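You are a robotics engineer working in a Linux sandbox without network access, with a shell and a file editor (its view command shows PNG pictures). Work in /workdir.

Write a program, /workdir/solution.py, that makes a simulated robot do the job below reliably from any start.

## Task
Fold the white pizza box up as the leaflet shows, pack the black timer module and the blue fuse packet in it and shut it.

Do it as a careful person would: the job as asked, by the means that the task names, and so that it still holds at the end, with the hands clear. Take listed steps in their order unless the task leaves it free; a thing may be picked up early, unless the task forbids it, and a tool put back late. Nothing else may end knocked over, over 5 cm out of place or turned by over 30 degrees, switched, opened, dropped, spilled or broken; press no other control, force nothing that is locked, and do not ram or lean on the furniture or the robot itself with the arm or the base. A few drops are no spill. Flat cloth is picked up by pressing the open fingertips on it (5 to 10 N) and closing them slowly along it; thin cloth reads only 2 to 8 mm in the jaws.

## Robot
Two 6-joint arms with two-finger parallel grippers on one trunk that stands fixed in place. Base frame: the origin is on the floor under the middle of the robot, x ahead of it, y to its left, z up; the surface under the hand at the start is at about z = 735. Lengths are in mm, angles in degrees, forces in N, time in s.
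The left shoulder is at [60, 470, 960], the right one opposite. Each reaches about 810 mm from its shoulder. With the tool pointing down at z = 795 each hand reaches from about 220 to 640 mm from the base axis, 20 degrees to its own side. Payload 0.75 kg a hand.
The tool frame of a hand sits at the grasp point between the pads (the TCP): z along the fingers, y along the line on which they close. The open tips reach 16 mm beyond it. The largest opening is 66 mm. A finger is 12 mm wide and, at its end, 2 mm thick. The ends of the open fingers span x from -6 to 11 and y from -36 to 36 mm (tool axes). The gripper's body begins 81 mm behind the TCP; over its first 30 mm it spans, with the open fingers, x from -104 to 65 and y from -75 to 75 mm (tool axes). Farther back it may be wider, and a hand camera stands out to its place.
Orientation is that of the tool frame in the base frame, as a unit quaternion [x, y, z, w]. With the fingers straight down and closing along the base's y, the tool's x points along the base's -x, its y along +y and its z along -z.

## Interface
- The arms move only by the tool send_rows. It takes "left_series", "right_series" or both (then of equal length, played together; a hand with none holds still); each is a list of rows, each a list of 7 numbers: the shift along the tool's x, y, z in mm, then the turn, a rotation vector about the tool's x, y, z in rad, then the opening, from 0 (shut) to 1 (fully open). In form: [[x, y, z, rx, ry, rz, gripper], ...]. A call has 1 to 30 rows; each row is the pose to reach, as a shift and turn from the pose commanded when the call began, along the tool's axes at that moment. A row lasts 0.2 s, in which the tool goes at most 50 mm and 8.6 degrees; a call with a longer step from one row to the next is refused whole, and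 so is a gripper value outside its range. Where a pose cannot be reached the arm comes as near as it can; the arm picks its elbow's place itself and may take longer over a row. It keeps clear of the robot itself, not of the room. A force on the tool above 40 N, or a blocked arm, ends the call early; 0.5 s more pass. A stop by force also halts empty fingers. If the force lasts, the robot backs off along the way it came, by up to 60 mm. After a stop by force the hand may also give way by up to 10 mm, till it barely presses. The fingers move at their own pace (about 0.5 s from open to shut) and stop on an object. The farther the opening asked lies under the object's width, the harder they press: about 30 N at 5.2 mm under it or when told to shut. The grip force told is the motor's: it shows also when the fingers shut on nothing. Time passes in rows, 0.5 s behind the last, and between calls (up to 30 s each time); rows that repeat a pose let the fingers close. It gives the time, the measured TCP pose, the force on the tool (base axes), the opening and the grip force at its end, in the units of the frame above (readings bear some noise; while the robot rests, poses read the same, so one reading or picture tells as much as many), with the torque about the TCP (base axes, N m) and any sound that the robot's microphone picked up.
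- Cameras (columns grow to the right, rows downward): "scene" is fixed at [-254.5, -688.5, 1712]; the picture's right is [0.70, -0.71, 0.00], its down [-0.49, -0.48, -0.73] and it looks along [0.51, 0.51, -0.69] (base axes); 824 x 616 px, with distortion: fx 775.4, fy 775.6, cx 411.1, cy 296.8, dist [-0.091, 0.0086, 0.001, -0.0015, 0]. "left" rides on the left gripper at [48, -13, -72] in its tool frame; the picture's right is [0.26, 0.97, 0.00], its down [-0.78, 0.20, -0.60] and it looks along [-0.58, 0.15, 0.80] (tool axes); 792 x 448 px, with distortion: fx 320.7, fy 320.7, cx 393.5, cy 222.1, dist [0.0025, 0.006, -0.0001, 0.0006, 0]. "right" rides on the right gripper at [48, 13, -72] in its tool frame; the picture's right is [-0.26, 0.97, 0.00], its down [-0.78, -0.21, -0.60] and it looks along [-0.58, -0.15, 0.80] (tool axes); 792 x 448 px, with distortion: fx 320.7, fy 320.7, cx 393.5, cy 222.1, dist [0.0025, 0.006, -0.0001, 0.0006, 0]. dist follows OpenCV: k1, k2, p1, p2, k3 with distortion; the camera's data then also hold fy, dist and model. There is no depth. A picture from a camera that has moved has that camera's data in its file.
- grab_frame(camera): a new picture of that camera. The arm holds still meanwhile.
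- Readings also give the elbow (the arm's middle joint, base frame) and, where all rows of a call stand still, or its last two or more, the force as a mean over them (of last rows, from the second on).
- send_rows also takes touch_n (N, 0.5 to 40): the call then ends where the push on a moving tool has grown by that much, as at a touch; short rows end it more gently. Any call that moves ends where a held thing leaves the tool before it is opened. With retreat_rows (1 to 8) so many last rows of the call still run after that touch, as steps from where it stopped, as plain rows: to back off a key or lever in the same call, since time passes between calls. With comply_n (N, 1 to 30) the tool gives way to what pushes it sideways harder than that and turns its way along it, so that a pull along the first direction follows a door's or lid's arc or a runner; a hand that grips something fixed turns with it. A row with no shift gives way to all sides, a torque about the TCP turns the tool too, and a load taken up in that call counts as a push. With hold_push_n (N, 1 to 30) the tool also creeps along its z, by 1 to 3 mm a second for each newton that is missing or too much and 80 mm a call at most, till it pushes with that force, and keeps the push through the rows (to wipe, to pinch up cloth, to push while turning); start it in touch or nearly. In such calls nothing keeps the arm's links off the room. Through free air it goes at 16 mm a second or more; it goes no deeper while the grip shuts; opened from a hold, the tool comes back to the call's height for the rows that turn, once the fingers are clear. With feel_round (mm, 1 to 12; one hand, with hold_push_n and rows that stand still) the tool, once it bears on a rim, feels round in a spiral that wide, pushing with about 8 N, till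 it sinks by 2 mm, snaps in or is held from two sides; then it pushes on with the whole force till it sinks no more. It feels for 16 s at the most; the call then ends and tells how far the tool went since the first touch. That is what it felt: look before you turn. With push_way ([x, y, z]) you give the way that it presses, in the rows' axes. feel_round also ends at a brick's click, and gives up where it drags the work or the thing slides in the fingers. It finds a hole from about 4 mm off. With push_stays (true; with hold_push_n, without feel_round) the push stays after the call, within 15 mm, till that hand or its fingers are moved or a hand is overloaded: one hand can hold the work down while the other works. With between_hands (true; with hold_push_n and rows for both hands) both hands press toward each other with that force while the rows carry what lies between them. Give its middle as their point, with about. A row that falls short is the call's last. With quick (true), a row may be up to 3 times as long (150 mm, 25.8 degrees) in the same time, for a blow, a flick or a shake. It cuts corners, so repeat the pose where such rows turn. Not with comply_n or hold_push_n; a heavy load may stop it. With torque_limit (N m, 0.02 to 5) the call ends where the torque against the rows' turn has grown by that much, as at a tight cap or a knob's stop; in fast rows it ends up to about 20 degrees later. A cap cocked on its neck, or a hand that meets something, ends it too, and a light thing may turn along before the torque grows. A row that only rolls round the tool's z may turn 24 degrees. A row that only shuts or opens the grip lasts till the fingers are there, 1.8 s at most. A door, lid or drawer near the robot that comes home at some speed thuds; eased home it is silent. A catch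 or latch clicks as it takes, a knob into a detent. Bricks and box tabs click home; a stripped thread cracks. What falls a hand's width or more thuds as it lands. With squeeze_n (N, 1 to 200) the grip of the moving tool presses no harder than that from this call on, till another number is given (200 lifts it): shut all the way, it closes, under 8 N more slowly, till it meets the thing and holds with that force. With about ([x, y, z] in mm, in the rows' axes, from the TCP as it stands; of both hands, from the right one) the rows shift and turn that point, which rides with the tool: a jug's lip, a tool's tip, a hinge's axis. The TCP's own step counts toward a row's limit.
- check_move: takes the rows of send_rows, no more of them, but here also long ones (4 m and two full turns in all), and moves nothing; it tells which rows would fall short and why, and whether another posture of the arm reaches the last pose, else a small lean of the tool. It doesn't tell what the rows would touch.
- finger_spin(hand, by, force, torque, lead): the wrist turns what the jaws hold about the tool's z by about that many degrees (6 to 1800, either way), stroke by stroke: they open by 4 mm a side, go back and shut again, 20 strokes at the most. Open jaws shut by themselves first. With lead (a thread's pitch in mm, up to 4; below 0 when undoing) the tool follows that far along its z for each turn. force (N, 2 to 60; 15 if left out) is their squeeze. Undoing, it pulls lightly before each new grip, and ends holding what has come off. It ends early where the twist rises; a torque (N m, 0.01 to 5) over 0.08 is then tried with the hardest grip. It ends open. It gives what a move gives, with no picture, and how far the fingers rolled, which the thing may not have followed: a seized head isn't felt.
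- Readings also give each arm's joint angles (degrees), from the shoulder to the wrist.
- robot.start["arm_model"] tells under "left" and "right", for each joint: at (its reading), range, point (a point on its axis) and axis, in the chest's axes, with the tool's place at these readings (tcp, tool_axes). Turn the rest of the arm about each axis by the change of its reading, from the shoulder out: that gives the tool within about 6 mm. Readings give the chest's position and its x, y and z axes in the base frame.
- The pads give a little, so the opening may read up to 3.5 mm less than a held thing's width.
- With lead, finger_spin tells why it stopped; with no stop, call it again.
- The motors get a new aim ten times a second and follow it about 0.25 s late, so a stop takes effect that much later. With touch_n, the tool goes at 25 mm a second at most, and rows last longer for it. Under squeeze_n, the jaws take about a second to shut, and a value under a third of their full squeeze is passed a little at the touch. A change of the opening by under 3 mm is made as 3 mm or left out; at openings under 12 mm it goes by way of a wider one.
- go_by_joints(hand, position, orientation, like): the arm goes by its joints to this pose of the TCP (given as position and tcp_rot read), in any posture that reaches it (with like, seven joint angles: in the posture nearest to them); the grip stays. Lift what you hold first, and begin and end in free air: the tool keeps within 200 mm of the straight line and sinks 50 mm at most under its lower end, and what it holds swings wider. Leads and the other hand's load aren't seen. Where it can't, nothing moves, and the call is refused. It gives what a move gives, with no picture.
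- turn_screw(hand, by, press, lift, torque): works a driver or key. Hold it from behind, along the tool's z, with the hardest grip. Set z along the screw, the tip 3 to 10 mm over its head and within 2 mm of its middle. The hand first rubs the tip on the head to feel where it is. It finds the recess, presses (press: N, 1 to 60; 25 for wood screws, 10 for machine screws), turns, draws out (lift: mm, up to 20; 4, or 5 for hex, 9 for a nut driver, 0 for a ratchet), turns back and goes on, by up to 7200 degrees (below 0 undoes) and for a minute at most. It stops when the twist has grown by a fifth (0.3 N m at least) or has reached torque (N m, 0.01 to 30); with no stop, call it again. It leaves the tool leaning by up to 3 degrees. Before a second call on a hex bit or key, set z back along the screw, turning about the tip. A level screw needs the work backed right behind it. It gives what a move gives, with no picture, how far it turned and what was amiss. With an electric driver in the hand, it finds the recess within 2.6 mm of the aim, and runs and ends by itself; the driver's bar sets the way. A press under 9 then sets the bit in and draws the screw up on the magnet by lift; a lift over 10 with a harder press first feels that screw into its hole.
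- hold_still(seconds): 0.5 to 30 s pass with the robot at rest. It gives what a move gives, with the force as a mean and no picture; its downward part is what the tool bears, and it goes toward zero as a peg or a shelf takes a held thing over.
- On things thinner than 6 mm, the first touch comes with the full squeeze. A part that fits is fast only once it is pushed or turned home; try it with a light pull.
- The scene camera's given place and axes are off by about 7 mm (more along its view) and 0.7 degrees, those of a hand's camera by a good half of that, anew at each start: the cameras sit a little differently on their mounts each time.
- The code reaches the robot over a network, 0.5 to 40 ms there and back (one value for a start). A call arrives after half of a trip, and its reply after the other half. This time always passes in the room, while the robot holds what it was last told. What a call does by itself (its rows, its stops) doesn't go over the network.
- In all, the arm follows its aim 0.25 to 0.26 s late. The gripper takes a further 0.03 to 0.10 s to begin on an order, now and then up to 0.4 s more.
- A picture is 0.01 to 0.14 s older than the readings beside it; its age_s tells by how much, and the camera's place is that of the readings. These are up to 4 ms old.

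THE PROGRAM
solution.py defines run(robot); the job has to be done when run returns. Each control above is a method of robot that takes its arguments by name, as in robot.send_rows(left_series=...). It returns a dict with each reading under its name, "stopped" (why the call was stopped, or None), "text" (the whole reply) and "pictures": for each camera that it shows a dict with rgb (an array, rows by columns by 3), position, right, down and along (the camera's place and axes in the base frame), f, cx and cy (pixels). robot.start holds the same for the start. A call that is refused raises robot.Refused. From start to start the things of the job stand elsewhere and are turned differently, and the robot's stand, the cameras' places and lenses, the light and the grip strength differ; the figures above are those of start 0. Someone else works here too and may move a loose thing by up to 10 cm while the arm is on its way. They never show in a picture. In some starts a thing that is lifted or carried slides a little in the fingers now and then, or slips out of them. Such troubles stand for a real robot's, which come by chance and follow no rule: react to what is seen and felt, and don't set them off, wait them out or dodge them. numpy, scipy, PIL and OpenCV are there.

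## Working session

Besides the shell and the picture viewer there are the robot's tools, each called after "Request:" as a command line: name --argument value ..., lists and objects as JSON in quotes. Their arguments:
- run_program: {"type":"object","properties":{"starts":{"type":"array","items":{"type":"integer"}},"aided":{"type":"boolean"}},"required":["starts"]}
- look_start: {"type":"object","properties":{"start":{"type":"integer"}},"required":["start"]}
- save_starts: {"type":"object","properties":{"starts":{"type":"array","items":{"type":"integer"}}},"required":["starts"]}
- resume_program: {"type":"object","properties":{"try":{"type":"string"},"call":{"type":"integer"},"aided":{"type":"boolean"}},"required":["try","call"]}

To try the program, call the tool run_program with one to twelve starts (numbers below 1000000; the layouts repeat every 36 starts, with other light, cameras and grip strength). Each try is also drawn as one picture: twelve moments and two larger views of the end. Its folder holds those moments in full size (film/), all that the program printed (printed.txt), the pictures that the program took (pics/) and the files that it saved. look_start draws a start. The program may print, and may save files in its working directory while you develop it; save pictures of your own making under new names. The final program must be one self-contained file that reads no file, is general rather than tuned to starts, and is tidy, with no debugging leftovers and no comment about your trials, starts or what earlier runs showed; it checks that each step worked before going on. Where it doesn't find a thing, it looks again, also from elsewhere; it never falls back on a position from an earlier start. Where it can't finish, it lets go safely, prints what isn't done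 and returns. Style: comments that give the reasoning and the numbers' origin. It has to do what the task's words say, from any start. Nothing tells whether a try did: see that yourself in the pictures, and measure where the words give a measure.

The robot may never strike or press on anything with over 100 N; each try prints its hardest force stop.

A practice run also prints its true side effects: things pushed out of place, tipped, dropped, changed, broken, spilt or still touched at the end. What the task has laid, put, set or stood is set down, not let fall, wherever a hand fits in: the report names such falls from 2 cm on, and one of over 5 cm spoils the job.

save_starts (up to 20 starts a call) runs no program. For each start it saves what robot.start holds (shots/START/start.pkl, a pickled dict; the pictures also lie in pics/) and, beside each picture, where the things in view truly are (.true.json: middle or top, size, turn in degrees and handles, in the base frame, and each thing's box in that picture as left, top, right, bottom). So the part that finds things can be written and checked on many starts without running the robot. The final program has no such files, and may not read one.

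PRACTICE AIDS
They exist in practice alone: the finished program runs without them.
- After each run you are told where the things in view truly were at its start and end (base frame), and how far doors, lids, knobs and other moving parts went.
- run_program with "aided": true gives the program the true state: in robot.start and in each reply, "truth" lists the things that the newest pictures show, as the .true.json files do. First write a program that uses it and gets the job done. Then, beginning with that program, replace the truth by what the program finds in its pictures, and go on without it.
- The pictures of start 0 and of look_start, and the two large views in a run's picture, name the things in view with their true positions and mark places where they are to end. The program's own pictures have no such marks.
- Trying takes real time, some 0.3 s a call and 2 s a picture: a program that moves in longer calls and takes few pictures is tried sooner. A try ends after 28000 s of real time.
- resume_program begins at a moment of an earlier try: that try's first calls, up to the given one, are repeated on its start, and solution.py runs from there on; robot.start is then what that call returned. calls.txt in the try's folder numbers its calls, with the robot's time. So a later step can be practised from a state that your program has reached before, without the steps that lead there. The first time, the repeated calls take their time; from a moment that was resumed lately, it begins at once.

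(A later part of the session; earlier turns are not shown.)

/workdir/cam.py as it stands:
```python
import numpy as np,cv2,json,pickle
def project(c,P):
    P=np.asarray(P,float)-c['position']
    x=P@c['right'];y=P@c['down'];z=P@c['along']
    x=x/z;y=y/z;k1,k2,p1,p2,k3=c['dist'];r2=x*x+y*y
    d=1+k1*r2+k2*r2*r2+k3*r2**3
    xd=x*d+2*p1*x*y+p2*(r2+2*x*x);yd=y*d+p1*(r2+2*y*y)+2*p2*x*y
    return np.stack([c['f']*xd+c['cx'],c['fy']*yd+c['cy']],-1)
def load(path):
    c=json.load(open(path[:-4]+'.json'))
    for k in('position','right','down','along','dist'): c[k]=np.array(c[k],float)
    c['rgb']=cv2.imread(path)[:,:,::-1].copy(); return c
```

```bash
cd /workdir; cat src/c_box.py src/d_vision.py
```

```text
# ---------------------------------------------------------------- the box
def both_halves(points):
    return points + [(-u, v) for u, v in points[::-1]]


# The flat blank in (u, v), measured in close pictures. For each panel: the panel that it hangs on,
# the middle of that crease, the direction from the crease to the free edge, and the outline.
CARD = 3.
PANELS = {
    'base': (None, (0, 0), (0, 0), both_halves([(91.5, -61.5), (91.5, 61.5)])),
    'front': ('base', (0, -61.5), (0, -1), both_halves([(92.8, -104.5), (92.8, -61.5)])),
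    'top': ('front', (0, -104.5), (0, -1), both_halves([(88.9, -111.3), (88.9, -104.5)])),
    'inner': ('top', (0, -111.3), (0, -1), both_halves(
        [(33, -152.3), (34, -155.3), (67, -155.3), (68, -152.3), (85.4, -152.3), (88.5, -111.3)])),
    'back': ('base', (0, 61.5), (0, 1), both_halves([(91.45, 61.5), (91.45, 104.7)])),
    'lid': ('back', (0, 104.7), (0, 1), both_halves([(87.9, 104.7), (87.9, 217.7)])),
    'flap': ('lid', (0, 217.7), (0, 1), both_halves([(82.3, 217.7), (70.8, 252.2)]))}
PANELS.update({
    name + tag: (parent, (s * crease[0], crease[1]), (s * way[0], way[1]), [(s * u, v) for u, v in outline][::s])
    for s, tag in ((-1, '-'), (1, '+')) for name, parent, crease, way, outline in (
        ('side', 'base', (91.5, 0), (1, 0), [(91.5, -58.4), (134.3, -58.4), (134.3, 58.4), (91.5, 58.4)]),
        ('front ear', 'side' + tag, (113.3, -58.2), (0, -1),
         [(94.5, -114.1), (122.3, -114.1), (132.2, -94), (132.2, -58.2), (94.5, -58.2)]),
        ('back ear', 'side' + tag, (113.3, 58.2), (0, 1),
         [(94.5, 58.2), (132.3, 58.2), (132.3, 88.5), (122.5, 108.4), (94.5, 108.4)]),
        ('wing', 'lid', (86.9, 173), (1, 0),
         [(86.9, 110.3), (94, 111.5), (100.6, 116.2), (109.3, 126.3), (116.3, 137.9), (121.9, 149.5),
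          (121.9, 197.3), (86.9, 211.2)]))})
SLOTS = [[(u, -52.8), (u + 36.6, -52.8), (u + 36.6, -57.45), (u, -57.45)] for u in (-68.5, 31.9)]
NAMES = list(PANELS)
PARENT = [NAMES.index(parent) if parent else -1 for parent, *_ in PANELS.values()]
CREASE = np.array([[*panel[1], 0.] for panel in PANELS.values()])
AXIS = np.array([[way[1], -way[0], 0.] for _, _, way, _ in PANELS.values()])
WALL = 46.    # height of the rolled front wall


def family(i):
    """A panel and all those that it hangs on."""
    return [i] + family(PARENT[i]) if i >= 0 else []


CARRIES = np.array([[j in family(i) for i in range(len(NAMES))] for j in range(len(NAMES))])


def covers(name, point, margin=0.):
    return cv2.pointPolygonTest(np.float32(PANELS[name][3]), (float(point[0]), float(point[1])), True) > -margin


def panel_points():
    """Points about 10 mm apart all over the card, and the panel of each."""
    found = []
    for i, name in enumerate(NAMES):
        low, high = np.min(PANELS[name][3], 0), np.max(PANELS[name][3], 0)
        grid = product(*(np.linspace(a, b, int((b - a) / 11) + 2) for a, b in zip(low, high)))
        found += [(u, v, 0, i) for u, v in grid if covers(name, (u, v), 2)]
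    return np.array(found)[:, :3], np.array(found)[:, 3].astype(int)


POINTS, POINT_PANEL = panel_points()


class Box:
    """Where the base lies (x, y, yaw) and how far each crease is folded."""

    def __init__(self, place=(0, 0, 0), angles=()):
        self.place = np.array(place, float)
        self.angle = {**dict.fromkeys(NAMES, 0.), **dict(angles)}
        self.R, self.origin = Rz(self.place[2]), np.array([*self.place[:2], 0])

    def but(self, angles=(), place=None):
        return Box(self.place if place is None else place, {**self.angle, **dict(angles)})

    def at(self, u, v, h=0.):
        return self.origin + self.R @ [u, v, TABLE + h]

    def local(self, point):
        return (point - self.at(0, 0)) @ self.R

    def placed(self, pose):
        """A pose worked out for a box at the origin, carried over to this one."""
        return pose.but(point=self.origin + self.R @ pose.point, R=self.R @ pose.R, load=self.R @ pose.load)

    def frames(self):
        """For every panel the turn and shift that take (u, v, 0) of the blank to its middle plane."""
        R, t = rmat(AXIS * np.array([self.angle[name] for name in NAMES])[:, None]), np.zeros((len(NAMES), 3))
        R[0], t[0] = self.R, self.at(0, 0, CARD / 2)
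        for i, parent in list(enumerate(PARENT))[1:]:
            R[i] = R[parent] @ R[i]
            t[i] = t[parent] + (R[parent] - R[i]) @ CREASE[i]
        return R, t

    def on(self, name, u, v, side=0):
        """A point of a panel, on its inner face (side 1) or outer face (-1), and the panel's axes."""
        R, t = (part[NAMES.index(name)] for part in self.frames())
        return t + R @ [u, v, side * CARD / 2], R

    def crease(self, name):
        """Middle of a crease, the way its panel points when unfolded, and the panel's depth."""
        parent, crease, way, outline = PANELS[name]
        point, R = self.on(parent, *crease)
        return point, R @ [*way, 0], ((np.array(outline) - crease) @ way).max()

    def points(self):
        R, t = self.frames()
        return t[POINT_PANEL] + np.einsum('nij,nj->ni', R[POINT_PANEL], POINTS)

    def standing(self):
        """Small balls that cover whatever stands up from the table."""
        points = self.points()
        return np.insert(points[points[:, 2] > TABLE + 8], 3, 3., axis=1)


# ---------------------------------------------------------------- seeing the box
class View:
    """A picture, with the camera's position p and axes R (right, down, along)."""

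    def __init__(self, picture, p=None, R=None):
        self.picture, self.rgb = picture, np.float32(picture['rgb'])
        self.p = np.array(picture['position'], float) if p is None else p
        self.R = np.column_stack([picture[axis] for axis in ('right', 'down', 'along')]) if R is None else R
        grey = cv2.GaussianBlur(self.rgb.mean(2), (0, 0), .6)
        self.white = max(np.percentile(grey, 98), 150)
        # Logarithms, so that an edge counts the same in shadow. Brown cut edges are darkest in blue.
        self.bright, self.blue = np.log(grey + 8), np.log(cv2.GaussianBlur(self.rgb[..., 2], (0, 0), .6) + 8)
        # The robot is black and, unlike a cut edge or a slot, broad.
        robot = cv2.morphologyEx(np.uint8(grey < .3 * self.white), cv2.MORPH_OPEN, np.ones((9, 9), np.uint8))
        self.clear = 1 - cv2.dilate(robot, np.ones((11, 11), np.uint8))

    def project(self, points):
        x, y, depth = np.moveaxis((points - self.p) @ self.R, -1, 0)
        x, y = (np.clip(c / np.maximum(depth, 1), -1.6, 1.6) for c in (x, y))
        (k1, k2, p1, p2, k3), r2, lens = self.picture['dist'], x * x + y * y, self.picture
        radial = 1 + r2 * (k1 + r2 * (k2 + r2 * k3))
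        return np.stack([lens['f'] * (x * radial + 2 * p1 * x * y + p2 * (r2 + 2 * x * x)) + lens['cx'],
                         lens['fy'] * (y * radial + 2 * p2 * x * y + p1 * (r2 + 2 * y * y)) + lens['cy']], -1)

    def sees(self, pixels):
        return sample(self.clear, pixels, 0, 'constant') > 0


def sample(image, pixels, order=1, mode='nearest'):
    return map_coordinates(image, [pixels[..., 1], pixels[..., 0]], order=order, mode=mode)


def outline_points():
    """Points 6 mm apart along all outlines: panel, (u, v, 0), outward direction, and the panel whose
    crease runs there (-1 on a cut edge)."""
    found = []
    for i, ring in [*enumerate(panel[3] for panel in PANELS.values()), *((0, slot) for slot in SLOTS)]:
        joined = [j for j in range(len(NAMES)) if i == PARENT[j] or j == PARENT[i]] if ring not in SLOTS else []
        for a, b in zip(np.array(ring), np.roll(ring, -1, 0)):
            out, count = unit(np.array([b[1] - a[1], a[0] - b[0]])), int(norm(b - a) / 6)
            for point in (a + (b - a) * (k + .5) / count for k in range(count)):
                crease = max((max(i, j) for j in joined if covers(NAMES[j], point + out)), default=-1)
                found.append((i, *point, 0, *out, 0, crease))
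    found = np.array(found)
    return found[:, 0].astype(int), found[:, 1:4], found[:, 4:7], found[:, 7].astype(int)


EDGE_PANEL, EDGE_POINT, EDGE_OUT, EDGE_CREASE = outline_points()
CORNER = np.array([-140, -160])    # (u, v) of the first cell of the 1 mm masks of the panels
MASKS = np.array([cv2.fillPoly(np.zeros((420, 281), np.uint8), [np.int32(np.round(panel[3] - CORNER))], 1)
                  for panel in PANELS.values()], bool)


def card_on_ray(eye, points, R, t):
    """For every panel and point: how far behind the point the line of sight meets that panel (nan: nowhere)."""
    eyes, rays = np.einsum('pi,pij->pj', eye - t, R), unit(points - eye) @ R
    far = -eyes[:, 2:] / np.where(np.abs(rays[..., 2]) < 1e-6, 1e-6, rays[..., 2])
    cell = np.clip(eyes[:, None, :2] + far[..., None] * rays[..., :2] - CORNER + .5, 0, [280, 419]).astype(int)
    met = MASKS[np.arange(len(R))[:, None], cell[..., 1], cell[..., 0]]
    return np.where(met, far - norm(points - eye, axis=1), np.nan)


class Edges:
    """The edges that a view should show of a box, and how the picture answers across each of them.

    A face that looks up is lit, so its border is a step from bright to darker. Of a steep panel the
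    cut edge itself is seen, as a dark line.
    """

    def __init__(self, view, box, reach, panels=None):
        pick = np.arange(len(EDGE_PANEL)) if panels is None else np.flatnonzero(panels[EDGE_PANEL])
        (R, t), panel, crease = box.frames(), EDGE_PANEL[pick], EDGE_CREASE[pick]
        middle = t[panel] + np.einsum('nij,nj->ni', R[panel], EDGE_POINT[pick])
        out, inner, eye = np.einsum('nij,nj->ni', R[panel], EDGE_OUT[pick]), R[panel, :, 2], unit(view.p - middle)
        facing, cut = (eye * inner).sum(1), (eye * out).sum(1)
        face = inner * np.sign(facing)[:, None]
        step = (face[:, 2] > .45) & (np.abs(facing) > .3)
        points = middle + face * step[:, None] * CARD / 2
        ridge = (facing < 0) & (face[:, 2] > .8) & (np.array([box.angle[name] for name in NAMES])[crease] > 60)
        points += out * (crease >= 0)[:, None] * CARD / 2
        other = np.arange(len(NAMES))[:, None] != panel
        ahead, beyond = (np.where(other, card_on_ray(view.p, points + out * d, R, t), np.nan) for d in (-1, 3.5))
        pixel, scale = view.project(points), view.picture['f'] / norm(view.p - points, axis=1)
        along = view.project(points + np.cross(inner, out)) - pixel
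        good = view.sees(pixel) & (norm(along, axis=1) > .4 * scale) & ~(ahead < -3).any(0) & ~(beyond < -5).any(0)
        good &= np.where(crease >= 0, ridge, np.where(step, np.isnan(beyond).all(0) | (cut > .6), cut > .4))
        self.view, self.panel, self.points = view, panel[good], points[good]
        self.pixel, along, step = pixel[good], along[good], step[good]
        across = unit(along[:, ::-1] * [1, -1])
        across *= np.sign(((view.project(self.points + out[good]) - self.pixel) * across).sum(1))[:, None]
        # Pixels that an edge moves across itself for each mm that its point moves along x, y and z.
        self.gain = np.column_stack([((view.project(self.points + d) - self.pixel) * across).sum(1) for d in (X, Y, Z)])
        self.across, self.offsets = across, np.arange(-reach, reach + .1, .5)
        line = self.pixel[:, None] + across[:, None] * self.offsets[:, None]
        half = np.where(step, 1.1, cut[good] * scale[good] * CARD / 2 + 1.3)[:, None, None] * across[:, None]

        def profile(image, rows, side):
            """Averaged over 6 mm of edge, about the pitch of the flutes that show in a cut."""
            return sum(sample(image, (line + side * half + along[:, None] * d)[rows]) for d in (-2.2, 0, 2.2)) / 3
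        contrast = np.zeros(line.shape[:2])
        contrast[step] = profile(view.bright, step, -1) - profile(view.bright, step, 1)
        before, centre, after = (profile(view.blue, ~step, side) for side in (-1, 0, 1))
        contrast[~step] = .7 * np.minimum(before, after) + .15 * (before + after) - centre
        self.answer = np.maximum(contrast, 0) / (np.abs(contrast) + .2) * view.sees(line)

    def peaks(self):
        """Strength and exact offset of the local maxima of the answers."""
        a, b, c = self.answer[:, :-2], self.answer[:, 1:-1], self.answer[:, 2:]
        strength = np.where((b > a) & (b >= c), np.maximum(b - .2, 0), 0)
        return strength, self.offsets[1:-1] + np.clip(.25 * (c - a) / np.maximum(2 * b - a - c, 1e-6), -.25, .25)

    def confirmed(self):
        """Which edges the picture shows within about a pixel of where they should be."""
        strength, offset = self.peaks()
        return ((strength > .12) & (np.abs(offset) < 1.3)).any(1)

    def by_box(self, box):
        """Pixels that each edge moves per mm or degree of x, y, yaw and each crease."""
        R, t = box.frames()
        axes, hinges = np.einsum('pij,pj->pi', R, AXIS), t + np.einsum('pij,pj->pi', R, CREASE)
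        axes[0] = Z
        swing = np.radians(np.cross(axes[:, None], self.points - hinges[:, None]))
        return np.column_stack([self.gain[:, :2], ((swing * self.gain).sum(2) * CARRIES[:, self.panel]).T])

    def by_camera(self):
        return -np.column_stack([self.gain, np.radians(np.cross(self.points - self.view.p, self.gain))])


def fit_edges(edges, slopes, prior, spread, widths):
    """The change of parameters that lays the edges on nearby peaks, looked for in narrowing windows,
    and its information matrix. `prior` and `spread` are what is expected of that change."""
    strength, offset = (np.vstack(part) for part in zip(*(e.peaks() for e in edges)))
    change, pull = np.zeros(len(prior)), np.diag(1 / np.square(spread))
    for width in np.repeat(widths, 3):
        weight = strength * np.exp(-.5 * ((offset - (slopes @ change)[:, None]) / width) ** 2)
        total = weight.sum(1) + 1e-9
        trust = slopes.T * total / (total + .1) / max(width, 1) ** 2
        information = trust @ slopes + pull
        change = np.linalg.solve(information, trust @ ((weight * offset).sum(1) / total) + pull @ prior)
    return change, information


def search_place(views, box, shift, turn, blur, panels=None):
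    """The best place for the box on a grid of shifts and turns, forgiving `blur` pixels."""
    edges = [Edges(view, box, 1.2 * shift + 3 * turn, panels) for view in views]
    answer = maximum_filter1d(np.vstack([e.answer for e in edges]), int(4 * blur) + 1, axis=1)
    slopes = np.vstack([e.by_box(box)[:, :3] for e in edges])
    shifts = np.arange(-(shift // (1.5 * blur)), shift // (1.5 * blur) + 1) * 1.5 * blur
    grid = np.array(list(product(shifts, shifts, np.linspace(-turn, turn, 2 * int(turn / blur * 1.5) + 1))))
    scores = np.zeros(len(grid))
    for slope, row in zip(slopes, answer):
        scores += np.interp(grid @ slope, edges[0].offsets, row, 0, 0)
    return box.but(place=box.place + grid[scores.argmax()])


def search_angles(views, box, name, choices):
    """Of several sets of angles, the one whose edges the pictures show best."""
    def score(angles):
        panels = CARRIES[NAMES.index(name)]
        shown = sum((Edges(view, box.but(angles), 1., panels).answer.max(1) - .3).sum() for view in views)
        return shown - sum(abs(a - box.angle[n]) for n, a in angles.items()) / 60
    return box.but(max(choices, key=score))


def refine(views, box, spread, widths):
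    """Fit place and creases together; `spread` tells how far each crease may be from where it is."""
    expected = np.array([*box.place, *(box.angle[name] for name in NAMES[1:])])
    state, spread = expected.copy(), [20, 20, 10, *(spread.get(name, 1.5) for name in NAMES[1:])]
    for window in (widths, (1, .7)):
        edges = [Edges(view, box, 2 * widths[0] + 2) for view in views]
        state += fit_edges(edges, np.vstack([e.by_box(box) for e in edges]), expected - state, spread, window)[0]
        box = Box(state[:3], zip(NAMES[1:], state[3:]))
    return box


def agreement(views, box):
    """For each panel, how many of its edge points the views confirm and how many they should."""
    edges = [Edges(view, box, 2) for view in views]
    panel, confirmed = np.concatenate([e.panel for e in edges]), np.concatenate([e.confirmed() for e in edges])
    return np.bincount(panel, confirmed, len(NAMES)), np.bincount(panel, minlength=len(NAMES))


def locate_camera(view, box, doubt):
    """Move a view's camera, which may be off by `doubt` mm at the box, till the box fits the picture.
    Returns the information matrix of its shift and turn."""
    found = search_place([view], box, doubt, doubt / 9, 1 + doubt / 20)
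    view.p, view.R = box.origin + box.R @ found.R.T @ (view.p - found.origin), box.R @ found.R.T @ view.R
    for widths in ((3 + doubt / 12, 4, 3), (3, 2, 1.4), (1, .7)):
        edges = Edges(view, box, 2 * widths[0] + 2)
        change, information = fit_edges([edges], edges.by_camera(), np.zeros(6), [30] * 3 + [5] * 3, widths)
        view.p, view.R = view.p + change[:3], rmat(change[3:]) @ view.R
    return information
```

```bash
cd /workdir; cat src/e_room.py src/z_debug.py lib.py
```

```text
# ---------------------------------------------------------------- the table and what is on it
CELL = 4.
MAP_X, MAP_Y = np.arange(100, 900, CELL), np.arange(-560, 560, CELL)
MAP = np.stack(np.meshgrid(MAP_X, MAP_Y, indexing='ij'), -1)
TRUNK_X, TRUNK_Z = 180., 838.    # front and top of the robot's own trunk


def from_above(view, height, cells=MAP):
    """The colours that a view shows on a level plane, and where it shows that plane steeply enough."""
    points = np.insert(cells, 2, TABLE + height, axis=-1)
    pixels = view.project(points)
    colour = cv2.remap(cv2.GaussianBlur(view.rgb, (0, 0), 1), np.float32(pixels), None, cv2.INTER_LINEAR)
    inside = ((pixels > 0) & (pixels < view.rgb.shape[1::-1])).all(-1) & (unit(view.p - points)[..., 2] > .4)
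    return colour, inside & ((points - view.p) @ view.R[:, 2] > 0), view.sees(pixels)


def footprint(box, shape=MAP.shape[:2], corner=MAP[0, 0]):
    """Map of the cells under a box."""
    cells = np.zeros(shape, np.uint8)
    for name, R, t in zip(NAMES, *box.frames()):
        outline = ((t + np.array(PANELS[name][3]) @ R[:, :2].T)[:, :2] - corner) / CELL
        cv2.fillPoly(cells, [np.int32(outline[:, ::-1] * 16)], 1, shift=4)
    return cells


def grown(cells, by):
    return distance_transform_edt(cells == 0) * CELL <= by


def outline_matches(view, box):
    """Likely places of a box anywhere on the table, best first: white inside its outline, not around it."""
    colour, inside, clear = from_above(view, CARD)
    least = colour.min(2)
    white = np.float32(np.clip((least / np.percentile(least[inside], 97) - .76) * 8, -1, 1) * inside * clear)
    found = []
    for yaw in range(-180, 180, 4):
        shape = footprint(box.but(place=(0, 0, yaw)), (151, 151), -75 * CELL)
        ring = grown(shape, 28) & (shape == 0)
        score = cv2.filter2D(white, -1, np.float32(shape / shape.sum() - ring / ring.sum()), borderType=cv2.BORDER_CONSTANT)
        found.append((score.max(), *MAP.reshape(-1, 2)[score.argmax()], yaw))
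    best = []
    for _, *place in sorted(found, reverse=True):
        if all(abs(wrap(place[2] - other.place[2])) > 40 for other in best):
            best.append(box.but(place=place))
    return best[:3]


class Room:
    """Where the table begins and what stands on it, from calibrated views of the flat blank."""

    def __init__(self, views, box):
        blank = grown(footprint(box), 8)
        ring = grown(blank, 24) & ~blank
        seen, mat, wood, green = np.zeros((4, *blank.shape))
        for view in views:
            colour, inside, clear = from_above(view, 0)
            colour, clear = np.log(colour + 8), inside & clear
            if (ring & clear).sum() > 100:
                # Tints are taken against the mat beside the blank, which cancels the camera's colour cast.
                r, g, b = np.moveaxis(colour - np.median(colour[ring & clear], 0), -1, 0)
                seen += clear
                mat += clear & (np.abs(r - b) < .11) & (np.abs(2 * g - r - b) < .11) & (g < .3)
                wood += clear & (r - b > .35) & (r > g) & (r - b < .9)
                green += clear & (2 * g - r - b > .2) & (g > r)
        mat, wood, green = (votes > seen * .5 for votes in (mat, wood, green))
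        mat = cv2.morphologyEx(np.uint8(mat), cv2.MORPH_OPEN, np.ones((3, 3), np.uint8)) > 0
        labels = cv2.connectedComponents(np.uint8(mat | blank))[1]
        mat &= labels == labels[blank][0]
        # The mat begins a centimetre behind the table's edge; the blank hides some of that line.
        first = mat.argmax(0)
        usable = mat.any(0) & ~blank[first - 2, np.arange(len(first))] & (seen[first - 2, np.arange(len(first))] > 0)
        if usable.sum() < 20:
            raise Trouble('the edge of the table was not seen')
        self.line = least_squares(lambda c: np.polyval(c, MAP_Y[usable]) - MAP_X[first[usable]],
                                  [0, np.percentile(MAP_X[first[usable]], 30)], loss='cauchy', f_scale=3).x
        taken = ~(mat | wood | blank) & (seen > 0) & (self.on_table(MAP) > 20)
        taken = cv2.morphologyEx(np.uint8(taken), cv2.MORPH_OPEN, np.ones((5, 5), np.uint8)) > 0
        self.board = np.median(MAP[green & taken], 0) if (green & taken).sum() > 50 else None
        low = np.zeros_like(taken) if self.board is None else norm(MAP - self.board, axis=-1) < 190
        self.to_any, self.to_tall = (distance_transform_edt(~cells) * CELL for cells in (taken, taken & ~low))

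    def on_table(self, points):
        """How far points lie behind the table's front edge."""
        return points[..., 0] - np.polyval(self.line, points[..., 1])

    def look_up(self, distances, points):
        cell = np.clip((points[..., :2] - MAP[0, 0]) / CELL + .5, 0, np.array(distances.shape) - 1).astype(int)
        return distances[cell[..., 0], cell[..., 1]]

    def card_room(self, points):
        """How far points of the card keep from other things and from the robot."""
        return np.minimum(self.look_up(self.to_any, points), points[..., 0] - TRUNK_X).min(-1)

    def hand_room(self, centres, radii):
        """The same for the balls of a hand, which may pass over the board and its goods (26 mm high)."""
        low = np.maximum(self.look_up(self.to_any, centres), centres[..., 2] - TABLE - 26)
        return (np.minimum(np.minimum(low, self.look_up(self.to_tall, centres) + 15), trunk_room(centres)) - radii).min(-1)


def trunk_room(points):
    return np.hypot(np.maximum(points[..., 0] - TRUNK_X, 0), np.maximum(points[..., 2] - TRUNK_Z, 0))


# ---------------------------------------------------------------- looking
def outward(arm, point):
    return unit((point - SHOULDER[arm.hand]) * [1, 1, 0])


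def viewing(arm, target, R, distance):
    """The pose that shows a target in the strip of the picture that the fingers leave free."""
    place, axes = MOUNT[arm.hand]
    return Pose(target - distance * R @ axes @ unit(np.array([0, -.4, 1])), R, place, OPEN)


def reachable(arm, pose, margin=5):
    balls = pose.balls()
    return (joint_room(arm.hand, pose.p[None], pose.R[None]) > margin
            and (np.minimum(trunk_room(balls), balls[:, 2] - TABLE - 50) - balls[:, 3]).min() > 30)


class Eyes:
    """Keeps track of the box."""
    # Errors to expect in Arm.cal, from the robot's description.
    CAL_SPREAD = np.repeat([2.5, 4, .4, 5, .6], [6, 3, 3, 3, 2])

    def __init__(self, bot):
        self.bot, self.box, self.room = bot, Box(), None

    def view(self, camera):
        picture = self.bot.call('grab_frame', camera=camera)['pictures'][camera]
        return View(picture) if camera == 'scene' else View(picture, *getattr(self.bot, camera).camera())

    def aside(self, arm):
        point = np.array([300, -370 * SIGN[arm.hand], TABLE + 250])
        return Path(arm).over(Pose(point, frame(-Z, Y), TIP, OPEN), 200)

    def look_pose(self, arm, turn=0.):
        """High over the arm's end of the box, with the free strip of the picture along the box."""
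        s, box = -SIGN[arm.hand], self.box
        V = Rz(turn + np.clip(wrap(2 * box.place[2]) / 2, -50, 50)) @ Y
        target = box.at(0, 50) + V * 135 * s + np.cross(V, Z) * 40 * s
        poses = [viewing(arm, target, leaning(outward(arm, target), tilt, V) @ Rz(-15 * s), distance)
                 for tilt in (0, 10, 20, 30) for distance in (390, 330)]
        return next((pose for pose in poses if reachable(arm, pose)), poses[-1])

    def calibration_poses(self, arm, count):
        """Views of the blank that differ from each other as much as the joints allow."""
        poses = []
        for v, tilt, side, roll, distance in product((-20, 110), (0, 20, 42), (-60, 0, 60), range(-150, 151, 30), (220, 330)):
            target = self.box.at(0, v)
            out = outward(arm, target)
            pose = viewing(arm, target, leaning(Rz(side) @ out, tilt, np.cross(Z, out)) @ Rz(roll), distance)
            # The hand stays on the robot's side of the blank's far edge, where nothing can stand.
            if reachable(arm, pose, 10) and pose.balls()[:, 0].max() < self.box.at(0, 50)[0] + 90 and pose.point[2] > target[2] + distance * .7:
                poses.append(pose)
        q = np.array([arm.joints_for(pose) for pose in poses]) * [3, 2, 2, 1, 1.5, .6]
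        chosen = [int(norm(q - q.mean(0), axis=1).argmin())]
        while len(chosen) < count:
            chosen.append(int(cdist(q, q[chosen]).min(1).argmax()))
        return [poses[i] for i in sorted(chosen, key=lambda i: q[i, 5])]

    def shot(self, arm, doubt, boxes):
        """Take a picture and measure where its camera is, relative to the blank. None if nothing fits."""
        view = self.view(arm.hand)
        p, R = view.p, view.R
        for box in boxes(view):
            for tip in (0 * X, 4 * X, -4 * X, 4 * Y, -4 * Y):
                view.p, view.R = box.at(0, 50) + rmat(tip) @ (p - box.at(0, 50)), rmat(tip) @ R
                information = locate_camera(view, box, doubt)
                confirmed, expected = (n.sum() for n in agreement([view], box))
                if confirmed > max(50, .85 * expected):
                    # The arm itself repeats to about 0.3 mm and 0.1 degrees, however sharp the picture is.
                    doubts = np.linalg.inv(information) * .25 + np.diag(np.repeat([.3, .1], 3) ** 2)
                    self.box = box
                    return dict(arm=arm, q=arm.q, view=view, p=box.local(view.p), R=box.R.T @ view.R,
                                weight=np.linalg.cholesky(np.linalg.inv(doubts)).T)

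    def fit_arms(self, shots):
        """Find the arms' errors and the blank's place that explain the shots. Returns each shot's misfit."""
        arms = [arm for arm in self.bot.arms if any(shot['arm'] is arm for shot in shots)]

        def misfits(x):
            box, cals, out = Box(x[:3]), dict(zip(arms, x[3:].reshape(-1, 17))), []
            for shot in shots:
                p, R = shot['arm'].camera(shot['q'], cals[shot['arm']])
                out += [*shot['weight'] @ [*(p - box.at(*shot['p'])), *rvec(R @ shot['R'].T @ box.R.T)]]
            return np.concatenate([out, (x[:3] - self.box.place) / [25, 25, 3], *(c / self.CAL_SPREAD for c in cals.values())])
        fit = least_squares(misfits, np.concatenate([self.box.place, *(arm.cal for arm in arms)]), loss='soft_l1', f_scale=2, max_nfev=8)
        self.box = Box(fit.x[:3])
        for arm, cal in zip(arms, fit.x[3:].reshape(-1, 17)):
            arm.cal = cal
            arm.goal = Pose(arm.point(), arm.tool()[1], TIP, arm.goal.width)
        return norm(fit.fun[:6 * len(shots)].reshape(-1, 6), axis=1)

    def calibrate(self):
        """Find the flat blank, calibrate both arms on it and map the table."""
        left, right = self.bot.arms
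        for attempt in range(3):
            self.aside(left).play(self.aside(right))
            guesses, shots = outline_matches(self.view('scene'), Box()), []
            self.box = guesses[0] if attempt != 1 else Box((420, 40, 0))
            for arm in (left, right):
                own = []
                for pose in [self.look_pose(arm), *self.calibration_poses(arm, 9)]:
                    Path(arm).over(pose, 90).wait(1).play()
                    shot = self.shot(arm, 70 if len(own) < 2 else 30,
                                     lambda view: [self.box] + ([] if shots + own else guesses + outline_matches(view, Box())))
                    if shot:
                        own.append(shot)
                        self.fit_arms(own)
                self.aside(arm).play()
                shots += own
            # Shots that disagree mean that the blank was moved meanwhile.
            misfit = self.fit_arms(shots) if shots else []
            print('misfit', np.round(misfit, 1), self.box.place)
            if all(sum(shot['arm'] is arm and m < 8 for shot, m in zip(shots, misfit)) >= 7 for arm in (left, right)):
                for shot in shots:
                    shot['view'].p, shot['view'].R = self.box.at(*shot['p']), self.box.R @ shot['R']
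                self.room = Room([shot['view'] for shot in shots], self.box)
                return
        raise Trouble('the blank was not found')

# ---------------- practice-only helpers
import builtins,traceback,pickle
np.set_printoptions(precision=1,suppress=True,linewidth=200)
_LOG=[];_REC=[];_N=[0];TRUTH={}
def print(*a): _LOG.append(' '.join(str(x) for x in a))
class _Spy:
    def __init__(s,r): s._r=r;s.start=r.start;s.Refused=r.Refused;_tr(r.start)
    def __getattr__(s,k):
        f=getattr(s._r,k)
        def g(**kw):
            _N[0]+=1
            r=f(**kw);_tr(r)
            if r.get('stopped'): print('  [stopped]',_N[0],r['stopped'][:140])
            for a,b in r.items():
                if 'reach' in a or 'sound' in a or not a.startswith(('left','right','time','chest','taken','stop','text','pictures','truth')): print('  [key]',_N[0],a[:12],str(b)[:130])
            for l in r['text'].split('\n'):
                if not l.startswith(('left','right','time','chest','taken','stop')): print('  [txt]',_N[0],l[:140])
            _REC.append((k,kw,{a:b for a,b in r.items() if a not in('pictures','text')}))
            return r
        return g
def _tr(r):
    for e in r.get('truth') or []: TRUTH[e['name'].replace('white pizza box ','')]=dict(e,n=_N[0])
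TN={'white pizza box':('base',0,0),'front wall':('front',0,-83.2),'wall top':('top',0,-108.2),'inner wall':('inner',0,-132.5),'back wall':('back',0,83.3),'lid':('lid',0,161.3),'lid flap':('flap',0,234.9)}
for w,s,t in(('left',-1,'-'),('right',1,'+')):
    TN.update({w+' side':('side'+t,s*113.2,0),w+' front ear':('front ear'+t,s*113,-85.3),w+' back ear':('back ear'+t,s*113,82.6),w+' lid wing':('wing'+t,s*102.7,164)})
def true_box():
    last=max(e['n'] for e in TRUTH.values());b=TRUTH['white pizza box']
    box=Box((*b['centre'][:2],b['yaw']),{TN[n][0]:e['now'] for n,e in TRUTH.items() if n in TN and 'now' in e})
    use=[n for n,e in TRUTH.items() if n in TN and e['n']>=last-1]
    def res(x):
        R,t=box.but(place=x).frames();return np.concatenate([(t[NAMES.index(TN[n][0])]+R[NAMES.index(TN[n][0])]@[*TN[n][1:],0]-TRUTH[n]['centre'])[:2] for n in use]+[(x-box.place)*.05])
    return box.but(place=least_squares(res,box.place,loss='soft_l1').x)
def short(n): return (''.join(w[0] for w in n.split()) if ' ' in n else n[:2])+(n[-1] if n[-1] in '+-' else '')
def angles(b=None):
    b=b or true_box();return f'#{_N[0]} '+' '.join(f"{short(n)}={a:.0f}" for n,a in b.angle.items() if abs(a)>=1.5)+f" |{b.place}"
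CAL={(0,'left'):[.75,.43,.09,-3.41,-2.07,-1.69,1.72,1.34,1.22,-.41,-.13,0,-6.16,-5.49,.46,.24,-.51],
(0,'right'):[-.27,.38,-.32,.93,-.07,-2.65,-1.58,.98,5.45,-.34,-.14,-.06,-1.47,-1.4,-.59,.3,-.12],
(33,'left'):[.27,-.13,-.98,-.87,-.12,-1.26,4.52,-2.97,-6.78,.03,.05,.04,-4.97,-.72,-1.88,.14,.47],
(33,'right'):[-.57,.04,.04,2.0,.5,-2.28,3.1,.1,-8.47,.21,.54,-.03,2.38,-2.51,-.05,.39,.08]}
def run(robot):
    try: main(_Spy(robot))
    except Exception: print(traceback.format_exc());builtins.print(traceback.format_exc()[-500:])
    open('log.txt','w').write('\n'.join(_LOG)+'\n');pickle.dump(_REC,open('rec.pkl','wb'))
import glob
exec(''.join(open(f).read() for f in sorted(glob.glob('/workdir/src/[a-y]_*.py'))))
import pickle,json,time,sys
np.set_printoptions(precision=1,suppress=True,linewidth=200)
from cam import load
def draw(view,box,k=1):
    im=cv2.resize(np.uint8(view.rgb)[...,::-1],None,fx=k,fy=k,interpolation=cv2.INTER_CUBIC);e=Edges(view,box,2)
    for p,c in zip(e.pixel,e.confirmed()): cv2.circle(im,tuple(np.int32(((p+.5)*k-.5)*16)),int(16*1.2),(0,200,0) if c else (0,0,255),-1,cv2.LINE_AA,4)
    return im
```

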